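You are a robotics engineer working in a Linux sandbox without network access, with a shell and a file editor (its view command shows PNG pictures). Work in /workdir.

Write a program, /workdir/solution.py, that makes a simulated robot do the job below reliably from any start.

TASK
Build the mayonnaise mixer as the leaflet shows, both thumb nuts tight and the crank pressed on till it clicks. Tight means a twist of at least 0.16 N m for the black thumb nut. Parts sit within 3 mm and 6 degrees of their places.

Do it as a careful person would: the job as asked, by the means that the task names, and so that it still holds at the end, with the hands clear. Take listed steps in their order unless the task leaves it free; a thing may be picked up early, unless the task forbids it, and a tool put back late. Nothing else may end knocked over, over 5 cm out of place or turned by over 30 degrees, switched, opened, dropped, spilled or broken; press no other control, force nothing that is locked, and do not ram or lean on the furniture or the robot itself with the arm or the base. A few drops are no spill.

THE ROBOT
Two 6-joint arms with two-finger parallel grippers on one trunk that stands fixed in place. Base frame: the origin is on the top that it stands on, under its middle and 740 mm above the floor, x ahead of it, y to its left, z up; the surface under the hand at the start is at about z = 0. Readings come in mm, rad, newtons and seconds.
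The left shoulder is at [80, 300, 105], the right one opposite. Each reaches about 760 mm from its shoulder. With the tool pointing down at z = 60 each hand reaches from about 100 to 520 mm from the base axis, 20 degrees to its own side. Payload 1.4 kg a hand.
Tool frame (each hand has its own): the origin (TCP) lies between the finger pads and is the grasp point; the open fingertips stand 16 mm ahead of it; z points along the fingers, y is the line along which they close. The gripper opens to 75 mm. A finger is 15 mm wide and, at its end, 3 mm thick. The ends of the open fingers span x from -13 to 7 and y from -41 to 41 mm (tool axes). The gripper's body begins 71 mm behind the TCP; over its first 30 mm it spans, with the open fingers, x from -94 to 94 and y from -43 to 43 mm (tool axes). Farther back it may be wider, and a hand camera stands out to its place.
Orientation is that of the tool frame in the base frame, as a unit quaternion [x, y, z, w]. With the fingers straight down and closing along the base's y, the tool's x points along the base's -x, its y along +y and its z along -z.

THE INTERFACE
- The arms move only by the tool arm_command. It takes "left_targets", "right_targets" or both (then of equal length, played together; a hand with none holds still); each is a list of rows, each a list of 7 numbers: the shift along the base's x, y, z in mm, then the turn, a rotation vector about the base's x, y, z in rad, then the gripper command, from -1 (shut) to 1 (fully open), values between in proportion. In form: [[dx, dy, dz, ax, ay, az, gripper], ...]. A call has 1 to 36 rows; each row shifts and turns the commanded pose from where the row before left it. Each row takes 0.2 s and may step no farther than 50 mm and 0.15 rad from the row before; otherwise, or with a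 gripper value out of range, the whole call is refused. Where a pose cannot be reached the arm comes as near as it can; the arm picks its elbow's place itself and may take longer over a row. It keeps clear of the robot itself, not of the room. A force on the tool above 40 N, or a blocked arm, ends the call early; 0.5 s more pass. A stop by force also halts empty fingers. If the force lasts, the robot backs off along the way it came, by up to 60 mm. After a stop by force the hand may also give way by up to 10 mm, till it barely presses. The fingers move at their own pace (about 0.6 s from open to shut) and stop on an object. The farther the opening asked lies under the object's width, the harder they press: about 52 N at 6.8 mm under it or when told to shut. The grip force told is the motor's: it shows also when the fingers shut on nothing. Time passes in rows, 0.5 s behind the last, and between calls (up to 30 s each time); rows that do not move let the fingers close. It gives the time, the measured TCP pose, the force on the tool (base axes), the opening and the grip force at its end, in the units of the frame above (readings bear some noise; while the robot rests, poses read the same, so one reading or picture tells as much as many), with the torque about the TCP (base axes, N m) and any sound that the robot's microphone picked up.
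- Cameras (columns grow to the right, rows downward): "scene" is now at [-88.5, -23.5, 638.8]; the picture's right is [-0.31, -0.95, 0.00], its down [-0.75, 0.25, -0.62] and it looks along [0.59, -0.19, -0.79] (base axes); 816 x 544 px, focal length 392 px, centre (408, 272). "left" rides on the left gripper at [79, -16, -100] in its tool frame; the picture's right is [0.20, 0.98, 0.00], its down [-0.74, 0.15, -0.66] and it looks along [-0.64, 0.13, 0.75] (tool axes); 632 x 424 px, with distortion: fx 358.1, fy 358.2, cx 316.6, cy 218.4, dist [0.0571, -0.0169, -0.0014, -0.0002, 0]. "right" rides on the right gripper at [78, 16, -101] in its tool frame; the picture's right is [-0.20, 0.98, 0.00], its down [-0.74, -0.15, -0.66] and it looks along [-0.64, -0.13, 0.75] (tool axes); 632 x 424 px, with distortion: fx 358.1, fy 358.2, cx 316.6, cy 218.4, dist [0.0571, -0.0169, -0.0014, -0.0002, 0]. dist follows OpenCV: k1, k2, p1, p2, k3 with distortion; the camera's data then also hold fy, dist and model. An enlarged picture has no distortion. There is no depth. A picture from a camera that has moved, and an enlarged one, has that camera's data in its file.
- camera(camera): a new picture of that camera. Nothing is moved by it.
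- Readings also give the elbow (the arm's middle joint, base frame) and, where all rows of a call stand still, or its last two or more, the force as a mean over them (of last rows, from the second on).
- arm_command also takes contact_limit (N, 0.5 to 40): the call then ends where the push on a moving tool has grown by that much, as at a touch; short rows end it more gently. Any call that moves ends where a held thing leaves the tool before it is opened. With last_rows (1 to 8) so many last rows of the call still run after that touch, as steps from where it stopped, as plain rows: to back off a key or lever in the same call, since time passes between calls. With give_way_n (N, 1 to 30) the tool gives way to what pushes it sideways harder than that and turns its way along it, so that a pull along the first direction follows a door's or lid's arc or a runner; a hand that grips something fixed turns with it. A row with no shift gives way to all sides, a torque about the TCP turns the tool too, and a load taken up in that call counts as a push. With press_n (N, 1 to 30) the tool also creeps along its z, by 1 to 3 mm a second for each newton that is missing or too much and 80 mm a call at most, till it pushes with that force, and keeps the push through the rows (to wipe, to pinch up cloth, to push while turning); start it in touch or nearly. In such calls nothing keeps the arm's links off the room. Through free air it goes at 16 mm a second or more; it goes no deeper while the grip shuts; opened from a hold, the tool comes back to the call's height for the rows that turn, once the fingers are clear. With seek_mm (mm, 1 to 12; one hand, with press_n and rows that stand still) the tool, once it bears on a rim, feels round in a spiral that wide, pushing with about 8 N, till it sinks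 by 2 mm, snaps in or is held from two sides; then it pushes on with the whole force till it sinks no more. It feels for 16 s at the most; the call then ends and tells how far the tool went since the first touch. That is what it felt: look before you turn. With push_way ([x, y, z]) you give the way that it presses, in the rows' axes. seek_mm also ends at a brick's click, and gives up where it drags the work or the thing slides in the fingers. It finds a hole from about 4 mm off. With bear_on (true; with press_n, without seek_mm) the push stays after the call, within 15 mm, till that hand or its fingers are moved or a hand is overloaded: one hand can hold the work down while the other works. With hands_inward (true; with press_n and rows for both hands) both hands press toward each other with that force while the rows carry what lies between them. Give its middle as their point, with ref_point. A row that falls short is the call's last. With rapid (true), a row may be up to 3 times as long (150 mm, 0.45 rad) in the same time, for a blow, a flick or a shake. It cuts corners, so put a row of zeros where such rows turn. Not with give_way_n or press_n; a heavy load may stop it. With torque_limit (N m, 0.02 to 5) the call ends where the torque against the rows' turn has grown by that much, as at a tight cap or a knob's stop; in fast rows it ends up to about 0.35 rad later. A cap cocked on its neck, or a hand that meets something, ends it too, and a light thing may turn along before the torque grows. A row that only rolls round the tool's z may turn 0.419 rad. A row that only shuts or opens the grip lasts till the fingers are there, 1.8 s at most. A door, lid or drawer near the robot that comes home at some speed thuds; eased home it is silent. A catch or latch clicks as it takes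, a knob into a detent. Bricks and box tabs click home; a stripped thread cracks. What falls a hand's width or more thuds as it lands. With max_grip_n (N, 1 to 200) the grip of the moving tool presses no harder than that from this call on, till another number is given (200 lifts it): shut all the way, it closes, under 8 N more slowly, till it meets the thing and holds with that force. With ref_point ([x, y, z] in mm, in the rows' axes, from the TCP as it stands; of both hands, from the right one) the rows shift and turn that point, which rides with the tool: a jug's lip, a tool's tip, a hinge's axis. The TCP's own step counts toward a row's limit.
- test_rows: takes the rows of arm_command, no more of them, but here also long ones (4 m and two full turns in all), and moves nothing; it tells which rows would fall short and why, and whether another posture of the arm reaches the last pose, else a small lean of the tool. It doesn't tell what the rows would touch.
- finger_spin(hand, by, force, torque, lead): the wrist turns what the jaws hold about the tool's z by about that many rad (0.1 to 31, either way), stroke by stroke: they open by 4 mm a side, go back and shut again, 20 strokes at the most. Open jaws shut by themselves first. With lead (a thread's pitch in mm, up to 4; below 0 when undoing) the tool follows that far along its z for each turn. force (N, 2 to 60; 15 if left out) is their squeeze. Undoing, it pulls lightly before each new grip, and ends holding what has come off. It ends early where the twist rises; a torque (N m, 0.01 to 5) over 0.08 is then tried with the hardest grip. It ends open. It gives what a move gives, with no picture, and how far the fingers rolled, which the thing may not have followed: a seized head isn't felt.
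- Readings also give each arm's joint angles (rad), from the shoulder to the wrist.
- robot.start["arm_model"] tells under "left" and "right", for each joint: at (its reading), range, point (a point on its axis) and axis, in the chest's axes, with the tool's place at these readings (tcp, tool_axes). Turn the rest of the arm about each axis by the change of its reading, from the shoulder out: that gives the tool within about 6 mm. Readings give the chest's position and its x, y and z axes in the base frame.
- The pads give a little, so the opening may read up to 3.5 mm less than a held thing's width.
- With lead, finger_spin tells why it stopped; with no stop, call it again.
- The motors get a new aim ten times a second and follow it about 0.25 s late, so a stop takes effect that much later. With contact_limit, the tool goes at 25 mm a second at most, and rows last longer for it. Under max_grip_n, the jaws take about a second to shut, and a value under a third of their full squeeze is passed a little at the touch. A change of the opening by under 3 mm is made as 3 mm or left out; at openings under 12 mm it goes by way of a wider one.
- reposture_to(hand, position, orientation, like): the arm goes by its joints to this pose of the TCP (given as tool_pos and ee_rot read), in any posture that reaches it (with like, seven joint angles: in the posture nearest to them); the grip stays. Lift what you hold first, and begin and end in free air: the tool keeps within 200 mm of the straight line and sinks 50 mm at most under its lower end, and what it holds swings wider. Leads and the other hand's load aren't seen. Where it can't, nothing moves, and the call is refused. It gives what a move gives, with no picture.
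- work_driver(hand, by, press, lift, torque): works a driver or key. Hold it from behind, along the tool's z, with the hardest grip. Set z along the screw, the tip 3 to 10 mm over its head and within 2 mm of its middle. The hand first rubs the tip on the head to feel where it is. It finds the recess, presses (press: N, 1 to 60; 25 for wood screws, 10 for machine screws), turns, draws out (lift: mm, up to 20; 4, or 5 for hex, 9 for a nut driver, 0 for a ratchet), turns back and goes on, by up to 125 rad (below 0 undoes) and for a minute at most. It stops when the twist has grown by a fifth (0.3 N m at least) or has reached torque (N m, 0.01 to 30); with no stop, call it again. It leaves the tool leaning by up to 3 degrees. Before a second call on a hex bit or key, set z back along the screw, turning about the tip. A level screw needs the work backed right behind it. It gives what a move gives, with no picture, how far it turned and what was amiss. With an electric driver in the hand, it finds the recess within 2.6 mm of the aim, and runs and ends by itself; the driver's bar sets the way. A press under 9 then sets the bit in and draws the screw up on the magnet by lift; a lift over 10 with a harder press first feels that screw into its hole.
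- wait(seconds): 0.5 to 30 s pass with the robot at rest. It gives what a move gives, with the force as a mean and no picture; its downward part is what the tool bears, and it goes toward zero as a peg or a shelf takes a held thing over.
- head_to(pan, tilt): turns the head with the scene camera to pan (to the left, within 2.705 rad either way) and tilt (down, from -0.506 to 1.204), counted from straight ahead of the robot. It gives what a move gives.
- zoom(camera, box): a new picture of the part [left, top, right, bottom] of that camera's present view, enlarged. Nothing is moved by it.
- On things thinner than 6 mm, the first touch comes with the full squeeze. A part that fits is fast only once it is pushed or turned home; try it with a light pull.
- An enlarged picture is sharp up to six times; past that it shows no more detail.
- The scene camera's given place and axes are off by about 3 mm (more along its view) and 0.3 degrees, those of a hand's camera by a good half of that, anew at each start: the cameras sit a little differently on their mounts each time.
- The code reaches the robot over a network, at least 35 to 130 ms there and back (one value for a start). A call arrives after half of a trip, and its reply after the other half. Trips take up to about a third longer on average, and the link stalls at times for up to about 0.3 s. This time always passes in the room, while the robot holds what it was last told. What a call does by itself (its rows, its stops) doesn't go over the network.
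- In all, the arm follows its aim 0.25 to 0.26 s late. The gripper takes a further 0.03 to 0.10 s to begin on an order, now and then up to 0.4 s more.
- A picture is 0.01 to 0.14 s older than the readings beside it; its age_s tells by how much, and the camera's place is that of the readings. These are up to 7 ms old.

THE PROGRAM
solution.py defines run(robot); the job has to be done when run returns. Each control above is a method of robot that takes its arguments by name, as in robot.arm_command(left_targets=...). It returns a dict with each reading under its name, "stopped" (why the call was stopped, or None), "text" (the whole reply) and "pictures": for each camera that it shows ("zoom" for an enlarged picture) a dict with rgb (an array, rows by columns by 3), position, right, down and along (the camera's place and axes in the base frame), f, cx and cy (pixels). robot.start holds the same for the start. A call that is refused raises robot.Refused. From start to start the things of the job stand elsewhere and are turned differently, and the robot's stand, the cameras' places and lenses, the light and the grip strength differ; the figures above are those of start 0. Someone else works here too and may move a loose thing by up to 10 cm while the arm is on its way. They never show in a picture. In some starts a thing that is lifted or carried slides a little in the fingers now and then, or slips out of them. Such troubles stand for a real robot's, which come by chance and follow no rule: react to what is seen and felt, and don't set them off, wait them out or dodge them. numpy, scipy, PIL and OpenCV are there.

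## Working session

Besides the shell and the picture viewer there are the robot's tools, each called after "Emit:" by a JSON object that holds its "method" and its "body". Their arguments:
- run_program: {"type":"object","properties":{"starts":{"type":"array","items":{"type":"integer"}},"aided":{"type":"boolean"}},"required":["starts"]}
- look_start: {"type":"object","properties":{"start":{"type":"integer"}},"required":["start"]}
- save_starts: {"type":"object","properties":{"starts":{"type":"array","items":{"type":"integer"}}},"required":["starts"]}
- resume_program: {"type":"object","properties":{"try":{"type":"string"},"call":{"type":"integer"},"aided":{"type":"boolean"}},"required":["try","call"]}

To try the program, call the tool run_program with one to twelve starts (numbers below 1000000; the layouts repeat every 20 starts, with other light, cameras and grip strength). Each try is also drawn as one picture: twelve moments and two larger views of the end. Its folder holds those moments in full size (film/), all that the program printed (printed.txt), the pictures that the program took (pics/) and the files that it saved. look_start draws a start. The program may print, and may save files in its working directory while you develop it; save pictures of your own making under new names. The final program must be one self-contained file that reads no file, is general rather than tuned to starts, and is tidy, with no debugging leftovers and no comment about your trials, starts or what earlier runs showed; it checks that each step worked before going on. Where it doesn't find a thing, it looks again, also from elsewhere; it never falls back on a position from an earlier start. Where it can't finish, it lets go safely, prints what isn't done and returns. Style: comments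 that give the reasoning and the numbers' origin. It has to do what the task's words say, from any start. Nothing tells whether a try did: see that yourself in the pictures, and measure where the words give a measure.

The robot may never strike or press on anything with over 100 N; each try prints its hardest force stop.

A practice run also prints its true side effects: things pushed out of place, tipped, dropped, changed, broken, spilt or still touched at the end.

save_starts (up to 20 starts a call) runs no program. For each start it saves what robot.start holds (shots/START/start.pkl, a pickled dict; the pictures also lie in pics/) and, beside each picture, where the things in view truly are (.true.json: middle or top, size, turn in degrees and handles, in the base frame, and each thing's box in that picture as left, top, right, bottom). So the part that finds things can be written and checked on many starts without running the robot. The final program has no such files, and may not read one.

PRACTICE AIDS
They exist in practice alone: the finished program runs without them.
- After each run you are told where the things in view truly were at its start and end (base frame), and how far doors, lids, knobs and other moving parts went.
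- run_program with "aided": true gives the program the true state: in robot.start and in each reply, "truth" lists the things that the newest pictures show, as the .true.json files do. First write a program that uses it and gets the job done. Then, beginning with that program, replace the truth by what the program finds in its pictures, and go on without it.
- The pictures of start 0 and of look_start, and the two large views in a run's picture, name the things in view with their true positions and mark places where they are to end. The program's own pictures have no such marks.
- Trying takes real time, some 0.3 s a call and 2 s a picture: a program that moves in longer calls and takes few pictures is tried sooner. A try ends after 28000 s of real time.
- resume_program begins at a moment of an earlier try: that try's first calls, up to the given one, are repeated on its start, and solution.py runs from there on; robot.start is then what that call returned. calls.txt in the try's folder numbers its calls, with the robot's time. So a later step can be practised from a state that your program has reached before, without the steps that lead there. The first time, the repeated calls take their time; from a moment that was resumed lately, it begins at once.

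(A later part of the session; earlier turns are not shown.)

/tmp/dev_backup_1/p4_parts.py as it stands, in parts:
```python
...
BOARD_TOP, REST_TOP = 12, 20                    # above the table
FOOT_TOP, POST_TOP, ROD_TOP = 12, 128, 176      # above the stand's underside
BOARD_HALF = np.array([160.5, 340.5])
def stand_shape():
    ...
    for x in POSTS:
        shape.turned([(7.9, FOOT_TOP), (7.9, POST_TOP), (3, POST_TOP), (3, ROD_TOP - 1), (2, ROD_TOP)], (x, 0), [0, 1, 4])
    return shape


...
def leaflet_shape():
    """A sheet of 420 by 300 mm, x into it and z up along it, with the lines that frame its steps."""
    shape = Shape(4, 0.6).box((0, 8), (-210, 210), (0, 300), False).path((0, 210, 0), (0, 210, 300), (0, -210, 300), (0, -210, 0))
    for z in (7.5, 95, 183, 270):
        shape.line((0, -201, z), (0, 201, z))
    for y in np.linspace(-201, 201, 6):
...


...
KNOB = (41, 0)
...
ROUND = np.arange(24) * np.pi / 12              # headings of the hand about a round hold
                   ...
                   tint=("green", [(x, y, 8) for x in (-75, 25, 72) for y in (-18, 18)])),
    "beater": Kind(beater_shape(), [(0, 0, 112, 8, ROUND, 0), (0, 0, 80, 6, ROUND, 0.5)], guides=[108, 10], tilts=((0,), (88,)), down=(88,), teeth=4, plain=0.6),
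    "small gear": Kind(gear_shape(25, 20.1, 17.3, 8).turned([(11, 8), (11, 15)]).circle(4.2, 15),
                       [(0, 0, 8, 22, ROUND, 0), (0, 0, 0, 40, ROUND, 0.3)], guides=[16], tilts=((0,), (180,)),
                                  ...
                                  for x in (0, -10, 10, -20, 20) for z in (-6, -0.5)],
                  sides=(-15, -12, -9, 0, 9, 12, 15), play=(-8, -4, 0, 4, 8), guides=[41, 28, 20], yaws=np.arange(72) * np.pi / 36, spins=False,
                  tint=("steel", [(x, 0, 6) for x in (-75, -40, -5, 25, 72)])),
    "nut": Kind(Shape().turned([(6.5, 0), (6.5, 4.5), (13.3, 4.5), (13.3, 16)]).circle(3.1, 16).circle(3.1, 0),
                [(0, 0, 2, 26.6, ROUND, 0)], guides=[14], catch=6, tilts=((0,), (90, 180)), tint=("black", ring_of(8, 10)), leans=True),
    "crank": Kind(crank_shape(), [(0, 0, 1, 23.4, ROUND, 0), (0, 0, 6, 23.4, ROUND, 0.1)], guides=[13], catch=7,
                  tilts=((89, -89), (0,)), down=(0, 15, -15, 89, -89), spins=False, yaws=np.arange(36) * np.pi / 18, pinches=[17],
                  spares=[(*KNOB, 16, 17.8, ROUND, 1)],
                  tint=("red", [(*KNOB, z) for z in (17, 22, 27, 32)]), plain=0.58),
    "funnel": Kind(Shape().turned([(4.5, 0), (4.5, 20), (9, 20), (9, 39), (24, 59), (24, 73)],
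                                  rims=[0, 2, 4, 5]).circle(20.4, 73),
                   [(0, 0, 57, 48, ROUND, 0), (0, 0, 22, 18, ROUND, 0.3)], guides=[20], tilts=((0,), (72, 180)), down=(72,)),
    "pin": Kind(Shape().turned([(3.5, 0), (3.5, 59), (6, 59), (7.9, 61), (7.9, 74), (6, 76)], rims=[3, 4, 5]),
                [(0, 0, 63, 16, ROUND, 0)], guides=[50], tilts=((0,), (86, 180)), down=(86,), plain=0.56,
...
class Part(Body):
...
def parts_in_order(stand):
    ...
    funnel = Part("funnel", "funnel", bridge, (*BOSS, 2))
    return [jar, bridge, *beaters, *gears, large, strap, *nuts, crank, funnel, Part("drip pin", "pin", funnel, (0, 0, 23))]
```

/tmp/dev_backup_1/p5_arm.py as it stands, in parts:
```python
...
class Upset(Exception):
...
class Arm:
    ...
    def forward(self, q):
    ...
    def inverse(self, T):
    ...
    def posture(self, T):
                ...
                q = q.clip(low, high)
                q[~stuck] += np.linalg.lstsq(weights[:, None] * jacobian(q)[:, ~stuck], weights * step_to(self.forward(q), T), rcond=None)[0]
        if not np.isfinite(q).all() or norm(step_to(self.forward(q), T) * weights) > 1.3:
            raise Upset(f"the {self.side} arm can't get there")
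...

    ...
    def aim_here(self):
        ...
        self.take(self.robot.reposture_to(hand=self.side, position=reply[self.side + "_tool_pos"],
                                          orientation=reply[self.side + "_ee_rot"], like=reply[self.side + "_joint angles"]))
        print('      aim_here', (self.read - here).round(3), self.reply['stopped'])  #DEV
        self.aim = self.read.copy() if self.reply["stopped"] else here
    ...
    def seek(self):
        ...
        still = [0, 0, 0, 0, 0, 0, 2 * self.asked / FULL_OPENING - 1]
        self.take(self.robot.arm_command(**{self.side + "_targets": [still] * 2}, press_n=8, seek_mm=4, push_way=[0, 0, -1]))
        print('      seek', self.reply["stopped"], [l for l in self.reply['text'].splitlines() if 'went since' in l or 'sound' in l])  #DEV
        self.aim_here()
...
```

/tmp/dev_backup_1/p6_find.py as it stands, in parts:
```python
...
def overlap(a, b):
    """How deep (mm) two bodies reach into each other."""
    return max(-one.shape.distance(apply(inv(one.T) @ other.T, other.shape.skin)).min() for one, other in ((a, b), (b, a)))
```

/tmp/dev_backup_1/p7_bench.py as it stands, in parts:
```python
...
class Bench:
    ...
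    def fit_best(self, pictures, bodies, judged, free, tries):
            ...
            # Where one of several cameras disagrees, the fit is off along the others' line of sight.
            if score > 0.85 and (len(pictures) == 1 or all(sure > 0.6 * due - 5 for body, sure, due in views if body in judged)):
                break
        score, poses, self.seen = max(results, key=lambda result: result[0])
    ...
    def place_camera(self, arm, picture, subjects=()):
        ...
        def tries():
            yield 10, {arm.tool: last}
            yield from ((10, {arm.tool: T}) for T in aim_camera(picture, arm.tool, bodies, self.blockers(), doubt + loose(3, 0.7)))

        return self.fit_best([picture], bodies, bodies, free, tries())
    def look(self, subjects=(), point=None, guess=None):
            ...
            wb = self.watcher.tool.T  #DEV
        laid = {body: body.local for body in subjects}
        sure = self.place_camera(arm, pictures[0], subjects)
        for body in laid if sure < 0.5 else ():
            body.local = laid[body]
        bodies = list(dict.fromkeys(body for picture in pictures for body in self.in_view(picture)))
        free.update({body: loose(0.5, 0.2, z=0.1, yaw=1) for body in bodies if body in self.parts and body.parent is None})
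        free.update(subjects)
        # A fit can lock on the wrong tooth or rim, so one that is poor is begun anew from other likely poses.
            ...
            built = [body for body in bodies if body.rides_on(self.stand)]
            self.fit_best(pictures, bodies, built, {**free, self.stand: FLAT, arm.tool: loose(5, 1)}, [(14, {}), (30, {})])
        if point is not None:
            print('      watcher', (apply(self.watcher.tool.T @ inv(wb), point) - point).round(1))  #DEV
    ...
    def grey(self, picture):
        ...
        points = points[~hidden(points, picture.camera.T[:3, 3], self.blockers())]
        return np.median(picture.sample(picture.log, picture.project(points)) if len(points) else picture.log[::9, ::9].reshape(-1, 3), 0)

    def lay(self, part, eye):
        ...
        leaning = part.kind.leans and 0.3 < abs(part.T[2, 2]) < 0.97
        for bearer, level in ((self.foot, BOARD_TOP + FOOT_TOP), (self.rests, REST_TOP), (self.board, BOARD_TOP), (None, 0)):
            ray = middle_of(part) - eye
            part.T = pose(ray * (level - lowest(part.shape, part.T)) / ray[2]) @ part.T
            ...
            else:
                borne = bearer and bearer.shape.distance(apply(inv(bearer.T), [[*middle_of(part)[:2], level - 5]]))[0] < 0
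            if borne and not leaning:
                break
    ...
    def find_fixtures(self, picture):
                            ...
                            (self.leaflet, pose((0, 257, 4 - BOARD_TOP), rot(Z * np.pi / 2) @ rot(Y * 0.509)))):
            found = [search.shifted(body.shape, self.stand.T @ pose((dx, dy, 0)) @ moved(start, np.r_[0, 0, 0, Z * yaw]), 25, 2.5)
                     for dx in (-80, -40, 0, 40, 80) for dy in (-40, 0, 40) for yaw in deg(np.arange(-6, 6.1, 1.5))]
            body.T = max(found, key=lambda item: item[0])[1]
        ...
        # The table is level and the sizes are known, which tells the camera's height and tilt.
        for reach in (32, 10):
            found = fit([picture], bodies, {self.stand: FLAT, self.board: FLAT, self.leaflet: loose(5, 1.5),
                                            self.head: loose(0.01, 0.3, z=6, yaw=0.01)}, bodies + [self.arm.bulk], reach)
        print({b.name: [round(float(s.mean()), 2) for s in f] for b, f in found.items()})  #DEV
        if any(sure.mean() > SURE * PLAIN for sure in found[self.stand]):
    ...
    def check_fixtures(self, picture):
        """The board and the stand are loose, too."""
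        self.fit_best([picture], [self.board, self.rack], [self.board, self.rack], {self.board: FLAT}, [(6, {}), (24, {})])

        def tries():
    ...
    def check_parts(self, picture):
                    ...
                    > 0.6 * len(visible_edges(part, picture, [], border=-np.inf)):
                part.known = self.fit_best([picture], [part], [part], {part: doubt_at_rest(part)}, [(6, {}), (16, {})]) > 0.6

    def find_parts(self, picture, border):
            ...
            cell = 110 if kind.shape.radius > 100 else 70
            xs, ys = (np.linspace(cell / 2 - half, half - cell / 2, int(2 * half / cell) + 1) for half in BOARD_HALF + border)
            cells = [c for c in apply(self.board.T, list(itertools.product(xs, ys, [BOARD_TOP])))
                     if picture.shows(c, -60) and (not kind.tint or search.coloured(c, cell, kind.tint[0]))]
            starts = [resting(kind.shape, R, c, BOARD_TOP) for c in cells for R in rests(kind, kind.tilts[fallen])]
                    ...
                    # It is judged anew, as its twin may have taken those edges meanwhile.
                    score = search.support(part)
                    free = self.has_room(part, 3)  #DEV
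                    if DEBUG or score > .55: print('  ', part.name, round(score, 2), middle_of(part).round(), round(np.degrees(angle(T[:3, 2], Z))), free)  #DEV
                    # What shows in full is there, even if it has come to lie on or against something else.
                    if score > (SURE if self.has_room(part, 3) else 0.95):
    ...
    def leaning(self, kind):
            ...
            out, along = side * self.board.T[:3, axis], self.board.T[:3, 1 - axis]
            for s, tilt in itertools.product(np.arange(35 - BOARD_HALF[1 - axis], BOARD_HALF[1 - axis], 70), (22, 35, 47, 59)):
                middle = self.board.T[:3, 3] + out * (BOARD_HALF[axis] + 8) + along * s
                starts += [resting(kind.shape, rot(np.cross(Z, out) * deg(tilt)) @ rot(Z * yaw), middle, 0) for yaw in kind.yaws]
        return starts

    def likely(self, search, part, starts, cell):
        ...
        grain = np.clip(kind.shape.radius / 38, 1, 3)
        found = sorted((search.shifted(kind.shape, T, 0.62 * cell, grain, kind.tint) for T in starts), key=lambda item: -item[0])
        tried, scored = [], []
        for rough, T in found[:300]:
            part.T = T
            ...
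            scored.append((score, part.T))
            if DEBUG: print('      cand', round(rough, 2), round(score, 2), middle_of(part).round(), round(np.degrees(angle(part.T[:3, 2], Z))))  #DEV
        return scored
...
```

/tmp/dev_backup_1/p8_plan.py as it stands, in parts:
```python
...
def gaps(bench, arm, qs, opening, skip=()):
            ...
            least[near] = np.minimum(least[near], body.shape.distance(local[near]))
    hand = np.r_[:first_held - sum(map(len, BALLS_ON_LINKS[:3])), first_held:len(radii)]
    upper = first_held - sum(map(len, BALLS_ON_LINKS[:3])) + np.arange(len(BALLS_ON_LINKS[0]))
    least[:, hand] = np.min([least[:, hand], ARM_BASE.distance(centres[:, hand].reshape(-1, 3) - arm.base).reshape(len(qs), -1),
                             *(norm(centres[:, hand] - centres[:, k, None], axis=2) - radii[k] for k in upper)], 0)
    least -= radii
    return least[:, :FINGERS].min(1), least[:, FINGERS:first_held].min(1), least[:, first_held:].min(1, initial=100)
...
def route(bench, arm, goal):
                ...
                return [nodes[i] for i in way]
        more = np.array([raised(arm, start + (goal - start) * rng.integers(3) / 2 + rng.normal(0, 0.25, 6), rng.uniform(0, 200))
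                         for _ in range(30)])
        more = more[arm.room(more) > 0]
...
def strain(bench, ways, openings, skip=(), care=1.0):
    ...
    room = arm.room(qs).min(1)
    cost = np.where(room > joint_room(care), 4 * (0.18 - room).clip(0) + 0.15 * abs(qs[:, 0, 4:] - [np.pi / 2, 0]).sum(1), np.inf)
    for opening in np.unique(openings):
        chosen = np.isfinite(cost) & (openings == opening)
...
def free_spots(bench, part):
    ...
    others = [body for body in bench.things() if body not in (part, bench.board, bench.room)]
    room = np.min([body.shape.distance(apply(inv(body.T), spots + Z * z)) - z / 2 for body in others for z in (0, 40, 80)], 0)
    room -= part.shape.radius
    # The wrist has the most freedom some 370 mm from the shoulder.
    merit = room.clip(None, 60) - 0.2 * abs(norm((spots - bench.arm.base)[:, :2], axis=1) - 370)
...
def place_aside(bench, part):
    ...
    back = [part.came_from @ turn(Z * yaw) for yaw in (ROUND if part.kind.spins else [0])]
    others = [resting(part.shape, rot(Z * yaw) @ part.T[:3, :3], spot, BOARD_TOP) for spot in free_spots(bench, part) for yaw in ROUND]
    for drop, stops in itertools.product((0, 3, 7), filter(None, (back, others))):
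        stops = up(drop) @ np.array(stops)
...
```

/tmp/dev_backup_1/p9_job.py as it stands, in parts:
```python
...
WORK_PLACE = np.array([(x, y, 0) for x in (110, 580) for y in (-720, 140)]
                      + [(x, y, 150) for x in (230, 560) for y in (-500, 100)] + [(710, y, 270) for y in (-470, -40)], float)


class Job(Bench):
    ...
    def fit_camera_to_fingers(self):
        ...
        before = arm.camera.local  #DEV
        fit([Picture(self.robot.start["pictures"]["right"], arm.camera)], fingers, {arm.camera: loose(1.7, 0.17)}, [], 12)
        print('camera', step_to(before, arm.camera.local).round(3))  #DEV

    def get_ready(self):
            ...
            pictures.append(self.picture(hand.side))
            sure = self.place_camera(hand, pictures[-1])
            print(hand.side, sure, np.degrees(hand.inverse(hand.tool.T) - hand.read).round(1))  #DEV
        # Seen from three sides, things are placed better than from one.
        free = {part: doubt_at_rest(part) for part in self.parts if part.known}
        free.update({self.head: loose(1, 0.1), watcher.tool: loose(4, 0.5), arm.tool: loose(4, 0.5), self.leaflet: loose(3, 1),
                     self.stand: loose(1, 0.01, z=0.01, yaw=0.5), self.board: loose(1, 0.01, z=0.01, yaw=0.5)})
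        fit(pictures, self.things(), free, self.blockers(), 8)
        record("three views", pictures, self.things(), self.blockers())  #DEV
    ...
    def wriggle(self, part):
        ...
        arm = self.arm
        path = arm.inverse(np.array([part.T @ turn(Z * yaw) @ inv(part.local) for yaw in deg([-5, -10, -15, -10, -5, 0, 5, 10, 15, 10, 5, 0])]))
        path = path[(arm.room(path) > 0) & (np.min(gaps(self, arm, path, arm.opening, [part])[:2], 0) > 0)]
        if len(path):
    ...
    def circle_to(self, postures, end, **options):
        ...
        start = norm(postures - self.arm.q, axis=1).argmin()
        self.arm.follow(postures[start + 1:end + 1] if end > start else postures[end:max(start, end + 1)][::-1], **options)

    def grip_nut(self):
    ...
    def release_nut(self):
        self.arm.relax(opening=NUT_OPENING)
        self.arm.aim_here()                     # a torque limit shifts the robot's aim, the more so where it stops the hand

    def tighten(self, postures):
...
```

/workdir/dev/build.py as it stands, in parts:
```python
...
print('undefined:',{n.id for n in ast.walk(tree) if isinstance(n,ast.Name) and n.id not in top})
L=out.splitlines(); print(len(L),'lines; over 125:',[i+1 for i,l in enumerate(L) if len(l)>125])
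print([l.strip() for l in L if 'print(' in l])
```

```bash
cd /tmp; cat > /tmp/tidy1.py <<'EOF'
from ed import *
f='p4_parts.py'
sub(f,'''        shape.turned([(7.9, FOOT_TOP), (7.9, POST_TOP), (3, POST_TOP), (3, ROD_TOP - 1), (2, ROD_TOP)], (x, 0), [0, 1, 4])
''','''        shape.turned([(7.9, FOOT_TOP), (7.9, POST_TOP), (3, POST_TOP), (3, ROD_TOP - 1), (2, ROD_TOP)],
                     (x, 0), rims=[0, 1, 4])
''')
sub(f,'''    shape = Shape(4, 0.6).box((0, 8), (-210, 210), (0, 300), False).path((0, 210, 0), (0, 210, 300), (0, -210, 300), (0, -210, 0))
''','''    shape = Shape(4, 0.6).box((0, 8), (-210, 210), (0, 300), False)
    shape.path((0, 210, 0), (0, 210, 300), (0, -210, 300), (0, -210, 0))
''')
sub(f,'''guides=[108, 10], tilts=((0,), (88,)), down=(88,), teeth=4, plain=0.6),''','''guides=[108, 10],
                   tilts=((0,), (88,)), down=(88,), teeth=4, plain=0.6),''')
sub(f,'''guides=[41, 28, 20], yaws=np.arange(72) * np.pi / 36, spins=False,
''','''guides=[41, 28, 20],
                  yaws=np.arange(72) * np.pi / 36, spins=False,
''')
sub(f,'''guides=[14], catch=6, tilts=((0,), (90, 180)), tint=''','''guides=[14], catch=6, tilts=((0,), (90, 180)),
                tint=''')
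sub(f,'''spins=False, yaws=np.arange(36) * np.pi / 18, pinches=[17],
                  spares=[(*KNOB, 16, 17.8, ROUND, 1)],
''','''spins=False, yaws=np.arange(36) * np.pi / 18,
                  pinches=[17], spares=[(*KNOB, 16, 17.8, ROUND, 1)],
''')
sub(f,'''(0, 0, 22, 18, ROUND, 0.3)], guides=[20], tilts=((0,), (72, 180)), down=(72,)),''','''(0, 0, 22, 18, ROUND, 0.3)], guides=[20],
                   tilts=((0,), (72, 180)), down=(72,)),''')
sub(f,'''    return [jar, bridge, *beaters, *gears, large, strap, *nuts, crank, funnel, Part("drip pin", "pin", funnel, (0, 0, 23))]''',
'''    pin = Part("drip pin", "pin", funnel, (0, 0, 23))
    return [jar, bridge, *beaters, *gears, large, strap, *nuts, crank, funnel, pin]''')
f='p5_arm.py'
sub(f,'''                q[~stuck] += np.linalg.lstsq(weights[:, None] * jacobian(q)[:, ~stuck], weights * step_to(self.forward(q), T), rcond=None)[0]
''','''                miss = weights * step_to(self.forward(q), T)
                q[~stuck] += np.linalg.lstsq(weights[:, None] * jacobian(q)[:, ~stuck], miss, rcond=None)[0]
''')
sub(f,'''orientation=reply[self.side + "_ee_rot"], like=reply''','''orientation=reply[self.side + "_ee_rot"],
                                          like=reply''')
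sub(f,'''        self.take(self.robot.arm_command(**{self.side + "_targets": [still] * 2}, press_n=8, seek_mm=4, push_way=[0, 0, -1]))''',
'''        self.take(self.robot.arm_command(**{self.side + "_targets": [still] * 2},
                                         press_n=8, seek_mm=4, push_way=[0, 0, -1]))''')
f='p6_find.py'
sub(f,'''    return max(-one.shape.distance(apply(inv(one.T) @ other.T, other.shape.skin)).min() for one, other in ((a, b), (b, a)))''',
'''    return max(-one.shape.distance(apply(inv(one.T) @ other.T, other.shape.skin)).min()
               for one, other in ((a, b), (b, a)))''')
f='p7_bench.py'
sub(f,'''            if score > 0.85 and (len(pictures) == 1 or all(sure > 0.6 * due - 5 for body, sure, due in views if body in judged)):
''','''            agreed = len(pictures) == 1 or all(sure > 0.6 * due - 5 for body, sure, due in views if body in judged)
            if score > 0.85 and agreed:
''')
sub(f,'''            yield from ((10, {arm.tool: T}) for T in aim_camera(picture, arm.tool, bodies, self.blockers(), doubt + loose(3, 0.7)))
''','''            for T in aim_camera(picture, arm.tool, bodies, self.blockers(), doubt + loose(3, 0.7)):
                yield 10, {arm.tool: T}
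''')
sub(f,'''        return np.median(picture.sample(picture.log, picture.project(points)) if len(points) else picture.log[::9, ::9].reshape(-1, 3), 0)
''','''        if not len(points):
            return np.median(picture.log[::9, ::9], (0, 1))
        return np.median(picture.sample(picture.log, picture.project(points)), 0)
''')
sub(f,'''            found = [search.shifted(body.shape, self.stand.T @ pose((dx, dy, 0)) @ moved(start, np.r_[0, 0, 0, Z * yaw]), 25, 2.5)
''','''            found = [search.shifted(body.shape, self.stand.T @ moved(start, np.r_[dx, dy, 0, Z * yaw]), 25, 2.5)
''')
sub(f,'''            xs, ys = (np.linspace(cell / 2 - half, half - cell / 2, int(2 * half / cell) + 1) for half in BOARD_HALF + border)
''','''            xs, ys = (np.linspace(cell / 2 - half, half - cell / 2, int(2 * half / cell) + 1)
                      for half in BOARD_HALF + border)
''')
sub(f,'''            for s, tilt in itertools.product(np.arange(35 - BOARD_HALF[1 - axis], BOARD_HALF[1 - axis], 70), (22, 35, 47, 59)):
''','''            half = BOARD_HALF[1 - axis]
            for s, tilt in itertools.product(np.arange(35 - half, half, 70), deg([22, 35, 47, 59])):
''')
sub(f,'''                starts += [resting(kind.shape, rot(np.cross(Z, out) * deg(tilt)) @ rot(Z * yaw), middle, 0) for yaw in kind.yaws]
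''','''                starts += [resting(kind.shape, rot(np.cross(Z, out) * tilt) @ rot(Z * yaw), middle, 0)
                           for yaw in kind.yaws]
''')
sub(f,'''        found = sorted((search.shifted(kind.shape, T, 0.62 * cell, grain, kind.tint) for T in starts), key=lambda item: -item[0])
''','''        found = [search.shifted(kind.shape, T, 0.62 * cell, grain, kind.tint) for T in starts]
''')
sub(f,'''        for rough, T in found[:300]:''','''        for _, T in sorted(found, key=lambda item: -item[0])[:300]:''')
sub(f,'''round(rough, 2), ''','')
sub(f,'''            score = search.support(part)
            if DEBUG: print('      cand', round(score, 2), middle_of(part).round(), round(np.degrees(angle(part.T[:3, 2], Z))))  #DEV
            scored.append((score, part.T))
''','''            scored.append((search.support(part), part.T))
''')
sub(f,'''        free.update({body: loose(0.5, 0.2, z=0.1, yaw=1) for body in bodies if body in self.parts and body.parent is None})
''','''        free.update({body: loose(0.5, 0.2, z=0.1, yaw=1) for body in bodies if body in self.parts and not body.parent})
''')
sub(f,'''            self.fit_best(pictures, bodies, built, {**free, self.stand: FLAT, arm.tool: loose(5, 1)}, [(14, {}), (30, {})])
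''','''            free.update({self.stand: FLAT, arm.tool: loose(5, 1)})
            self.fit_best(pictures, bodies, built, free, [(14, {}), (30, {})])
''')
sub(f,'''        for bearer, level in ((self.foot, BOARD_TOP + FOOT_TOP), (self.rests, REST_TOP), (self.board, BOARD_TOP), (None, 0)):
''','''        levels = {self.foot: BOARD_TOP + FOOT_TOP, self.rests: REST_TOP, self.board: BOARD_TOP, None: 0}
        for bearer, level in levels.items():
''')
sub(f,'''                borne = bearer and bearer.shape.distance(apply(inv(bearer.T), [[*middle_of(part)[:2], level - 5]]))[0] < 0
''','''                under = [[*middle_of(part)[:2], level - 5]]
                borne = bearer and bearer.shape.distance(apply(inv(bearer.T), under))[0] < 0
''')
sub(f,'''        for reach in (32, 10):
            found = fit([picture], bodies, {self.stand: FLAT, self.board: FLAT, self.leaflet: loose(5, 1.5),
                                            self.head: loose(0.01, 0.3, z=6, yaw=0.01)}, bodies + [self.arm.bulk], reach)
''','''        free = {self.stand: FLAT, self.board: FLAT, self.leaflet: loose(5, 1.5),
                self.head: loose(0.01, 0.3, z=6, yaw=0.01)}
        for reach in (32, 10):
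            found = fit([picture], bodies, free, bodies + [self.arm.bulk], reach)
''')
sub(f,'''        self.fit_best([picture], [self.board, self.rack], [self.board, self.rack], {self.board: FLAT}, [(6, {}), (24, {})])
''','''        bodies = [self.board, self.rack]
        self.fit_best([picture], bodies, bodies, {self.board: FLAT}, [(6, {}), (24, {})])
''')
sub(f,'''                part.known = self.fit_best([picture], [part], [part], {part: doubt_at_rest(part)}, [(6, {}), (16, {})]) > 0.6
''','''                free = {part: doubt_at_rest(part)}
                part.known = self.fit_best([picture], [part], [part], free, [(6, {}), (16, {})]) > 0.6
''')
sub(f,'''        laid = {body: body.local for body in subjects}
        sure = self.place_camera(arm, pictures[0], subjects)
        for body in laid if sure < 0.5 else ():
            body.local = laid[body]
''','''        laid = {body: body.local for body in subjects}
        sure = self.place_camera(arm, pictures[0], subjects)
        if sure < 0.5:                          # such a fit tells nothing about the subjects
            for body, local in laid.items():
                body.local = local
''')
f='p8_plan.py'
sub(f,'''    hand = np.r_[:first_held - sum(map(len, BALLS_ON_LINKS[:3])), first_held:len(radii)]
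    upper = first_held - sum(map(len, BALLS_ON_LINKS[:3])) + np.arange(len(BALLS_ON_LINKS[0]))
    least[:, hand] = np.min([least[:, hand], ARM_BASE.distance(centres[:, hand].reshape(-1, 3) - arm.base).reshape(len(qs), -1),
                             *(norm(centres[:, hand] - centres[:, k, None], axis=2) - radii[k] for k in upper)], 0)
''','''    # The hand and its load also have to keep clear of their own arm's base and upper arm.
    first_link = first_held - sum(map(len, BALLS_ON_LINKS[:3]))
    hand, upper = np.r_[:first_link, first_held:len(radii)], first_link + np.arange(len(BALLS_ON_LINKS[0]))
    to_base = ARM_BASE.distance(centres[:, hand].reshape(-1, 3) - arm.base).reshape(len(qs), -1)
    to_upper = [norm(centres[:, hand] - centres[:, k, None], axis=2) - radii[k] for k in upper]
    least[:, hand] = np.min([least[:, hand], to_base, *to_upper], 0)
''')
sub(f,'''rng.normal(0, 0.25, 6), rng.uniform(0, 200))
                         for _ in range(30)])''','''rng.normal(0, 0.25, 6),
                                rng.uniform(0, 200)) for _ in range(30)])''')
sub(f,'''    cost = np.where(room > joint_room(care), 4 * (0.18 - room).clip(0) + 0.15 * abs(qs[:, 0, 4:] - [np.pi / 2, 0]).sum(1), np.inf)
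''','''    bent = abs(qs[:, 0, 4:] - [np.pi / 2, 0]).sum(1)
    cost = np.where(room > joint_room(care), 4 * (0.18 - room).clip(0) + 0.15 * bent, np.inf)
''')
sub(f,'''    room = np.min([body.shape.distance(apply(inv(body.T), spots + Z * z)) - z / 2 for body in others for z in (0, 40, 80)], 0)
    room -= part.shape.radius
''','''    room = np.min([body.shape.distance(apply(inv(body.T), spots + Z * z)) - z / 2
                   for body in others for z in (0, 40, 80)], 0) - part.shape.radius
''')
sub(f,'''spot, BOARD_TOP) for spot in free_spots(bench, part) for yaw in ROUND]''','''spot, BOARD_TOP)
              for spot in free_spots(bench, part) for yaw in ROUND]''')
f='p9_job.py'
sub(f,'''for y in (-500, 100)] + [(710''','''for y in (-500, 100)]
                      + [(710''')
sub(f,'''        fit([Picture(self.robot.start["pictures"]["right"], arm.camera)], fingers, {arm.camera: loose(1.7, 0.17)}, [], 12)
''','''        picture = Picture(self.robot.start["pictures"]["right"], arm.camera)
        fit([picture], fingers, {arm.camera: loose(1.7, 0.17)}, [], 12)
''')
sub(f,'''            sure = self.place_camera(hand, pictures[-1])
''','''            if self.place_camera(hand, pictures[-1]) < 0.3:
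                raise Upset(f"the {hand.side} hand's camera doesn't show the work place")
''')
sub(f,'''print(hand.side, sure, np''','''print(hand.side, self.seen.get(self.stand), np''')
sub(f,'''        free.update({self.head: loose(1, 0.1), watcher.tool: loose(4, 0.5), arm.tool: loose(4, 0.5), self.leaflet: loose(3, 1),
                     self.stand: loose(1, 0.01, z=0.01, yaw=0.5), self.board: loose(1, 0.01, z=0.01, yaw=0.5)})
''','''        free.update({self.head: loose(1, 0.1), watcher.tool: loose(4, 0.5), arm.tool: loose(4, 0.5)})
        free.update({self.leaflet: loose(3, 1), self.stand: loose(1, 0.01, z=0.01, yaw=0.5),
                     self.board: loose(1, 0.01, z=0.01, yaw=0.5)})
''')
sub(f,'''        path = arm.inverse(np.array([part.T @ turn(Z * yaw) @ inv(part.local) for yaw in deg([-5, -10, -15, -10, -5, 0, 5, 10, 15, 10, 5, 0])]))
''','''        yaws = deg([-5, -10, -15, -10, -5, 0, 5, 10, 15, 10, 5, 0])
        path = arm.inverse(np.array([part.T @ turn(Z * yaw) @ inv(part.local) for yaw in yaws]))
''')
sub(f,'''        self.arm.follow(postures[start + 1:end + 1] if end > start else postures[end:max(start, end + 1)][::-1], **options)
''','''        path = postures[start + 1:end + 1] if end > start else postures[end:max(start, end + 1)][::-1]
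        self.arm.follow(path, **options)
''')
sub(f,'''        self.arm.aim_here()                     # a torque limit shifts the robot's aim, the more so where it stops the hand
''','''        self.arm.aim_here()                     # a torque limit shifts the robot's aim, above all where it stops
''')
EOF
python /tmp/tidy1.py; cd /workdir; sed -i 's/len(l)>125/len(l)>120/; s/over 125/over 120/' dev/build.py; python dev/build.py /tmp/sol_built.py; grep -h "^left 0\|^right 0\|^left 1\|^right 1" runs/03[01]*/*/log.txt runs/03[01]*/log.txt 2>/dev/null | awk '{printf "%s %.2f\n",$1,$2}' | sort | uniq -c | sort -k2,2 -k3,3n | head -50; ls runs | tail -5; ls runs/031* | head
```

```text
unused: []
  unused in get_ready {'sure'}
undefined: set()
2254 lines; over 120: [1338, 1348, 1368, 1375, 1401, 1407, 1422, 1522, 1574, 1628, 1693, 1709, 1803, 1851, 1876, 2037, 2100, 2109]
['print(f"The {nut.name} took a twist of {twist:.2f} N m.")', 'print(f"{part.name}: {upset}")', 'print(f"On leaving: {upset}")', 'print(f"Stopping: {upset}")', 'print(f"Not built in: {\', \'.join(left)}." if left else "The mixer is built.")']
      2 left 0.90
      1 left 0.93
      2 left 0.94
      2 left 0.95
      2 left 0.97
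      3 left 0.98
      3 left 0.99
      3 left 1.00
      3 left 1.01
      1 left 1.02
      2 left 1.04
      1 right 0.86
      2 right 0.90
      2 right 0.92
      1 right 0.95
      1 right 0.98
      5 right 0.99
      1 right 1.00
      3 right 1.01
      2 right 1.02
      3 right 1.03
      2 right 1.04
      1 right 1.05
031_start147
031_start149
031_start151
031_start158
031_start159
runs/031_start138:
calls.pkl
calls.txt
film
film.png
log.txt
looks
pics
printed.txt
solution.pyTraceback (most recent call last):
  File "/tmp/tidy1.py", line 77, in <module>
    sub(f,'''            score = search.support(part)
    ~~~^^^^^^^^^^^^^^^^^^^^^^^^^^^^^^^^^^^^^^^^^^^^^^
                if DEBUG: print('      cand', round(score, 2), middle_of(part).round(), round(np.degrees(angle(part.T[:3, 2], Z))))  #DEV
                ^^^^^^^^^^^^^^^^^^^^^^^^^^^^^^^^^^^^^^^^^^^^^^^^^^^^^^^^^^^^^^^^^^^^^^^^^^^^^^^^^^^^^^^^^^^^^^^^^^^^^^^^^^^^^^^^^^^^^^^^^
                scored.append((score, part.T))
                ^^^^^^^^^^^^^^^^^^^^^^^^^^^^^^
    ''','''            scored.append((search.support(part), part.T))
    ^^^^^^^^^^^^^^^^^^^^^^^^^^^^^^^^^^^^^^^^^^^^^^^^^^^^^^^^^^^^^^^^
    ''')
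    ^^^^
  File "/tmp/ed.py", line 3, in sub
    s=open(f).read(); assert s.count(a)>=1,(f,a); open(f,'w').write(s.replace(a,b) if n==0 else s.replace(a,b,n))
                             ^^^^^^^^^^^^^
AssertionError: ('/workdir/dev/p7_bench.py', "            score = search.support(part)\n            if DEBUG: print('      cand', round(score, 2), middle_of(part).round(), round(np.degrees(angle(part.T[:3, 2], Z))))  #DEV\n            scored.append((score, part.T))\n")
```

```bash
cd /workdir; tail -14 dev/p7_bench.py
```

```text
            if len(scored) == 10 or any(norm(step_to(T, other) * [1, 1, 1, 30, 30, 30]) < 12 for other in tried):
                continue
            tried.append(T)
            if not self.has_room(part, 6) or hidden(apply(T, kind.shape.skin), search.eye, search.known).mean() > 0.8:
                continue
            for reach in (8 * grain, 6, 4):
                self.lay(part, search.eye)
                fit([picture], [part], {part: doubt_at_rest(part)}, search.known, reach)
                line_up_teeth(part, [picture], search.known)
            score = search.support(part)
            scored.append((score, part.T))
            if DEBUG: print('      cand', round(score, 2), middle_of(part).round(), round(np.degrees(angle(part.T[:3, 2], Z))))  #DEV
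        return scored
DEBUG=0 #DEV
```

```bash
cd /tmp; python - <<'EOF'
s=open('/tmp/tidy1.py').read()
i=s.index("sub(f,'''            score = search.support(part)")
j=s.index("sub(f,'''        free.update({body: loose(0.5")
new="""sub(f,'''            score = search.support(part)
            scored.append((score, part.T))
            if DEBUG: print('      cand', round(score, 2), middle_of(part).round(), round(np.degrees(angle(part.T[:3, 2], Z))))  #DEV
''','''            scored.append((search.support(part), part.T))
''')
"""
rest=s[j:]
a=rest.index("sub(f,'''            sure = self.place_camera(hand"); b=rest.index("sub(f,'''print(hand.side, sure")
rest=rest[:a]+"""sub(f,'''            self.travel(posture, opening, hand)
            pictures.append(self.picture(hand.side))
            sure = self.place_camera(hand, pictures[-1])
''','''            for swivel in (0, 0.1, -0.1):
                self.travel(posture + swivel * np.eye(6)[0], opening, hand)
                picture = self.picture(hand.side)
                if self.place_camera(hand, picture) > 0.5:
                    break
            else:
                raise Upset(f"the {hand.side} hand's camera doesn't show the work place")
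            pictures.append(picture)
''')
"""+rest[b:]
open('/tmp/tidy2.py','w').write("from ed import *\nf='p7_bench.py'\n"+new+rest)
EOF
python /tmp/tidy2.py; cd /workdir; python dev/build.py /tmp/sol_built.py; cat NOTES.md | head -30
```

```text
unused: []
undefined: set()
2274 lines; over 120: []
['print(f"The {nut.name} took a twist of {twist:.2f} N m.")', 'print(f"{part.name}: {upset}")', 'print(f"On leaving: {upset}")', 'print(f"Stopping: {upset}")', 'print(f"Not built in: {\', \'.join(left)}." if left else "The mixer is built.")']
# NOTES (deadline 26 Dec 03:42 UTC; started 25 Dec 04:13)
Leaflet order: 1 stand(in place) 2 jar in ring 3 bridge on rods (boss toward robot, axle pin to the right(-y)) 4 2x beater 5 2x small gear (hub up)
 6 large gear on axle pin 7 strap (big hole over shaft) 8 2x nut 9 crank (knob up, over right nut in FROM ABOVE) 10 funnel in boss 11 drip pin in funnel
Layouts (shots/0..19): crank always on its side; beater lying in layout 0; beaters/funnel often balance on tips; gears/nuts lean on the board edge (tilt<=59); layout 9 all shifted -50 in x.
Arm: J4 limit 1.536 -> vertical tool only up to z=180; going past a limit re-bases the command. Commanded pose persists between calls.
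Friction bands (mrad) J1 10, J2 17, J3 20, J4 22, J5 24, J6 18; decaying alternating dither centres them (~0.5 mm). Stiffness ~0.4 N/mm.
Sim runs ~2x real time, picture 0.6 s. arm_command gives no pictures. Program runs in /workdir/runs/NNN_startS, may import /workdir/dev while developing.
```

```bash
cd /workdir; python dev/build.py /workdir/solution.py >/dev/null; python -c "import solution; print(solution.run)"; cp solution.py /tmp/sol_v1.py; df -h /workdir | tail -1
```

```text
<function run at 0x7f82f99798a0>
/dev/vda        252G  7.0G   75G   9% /
```

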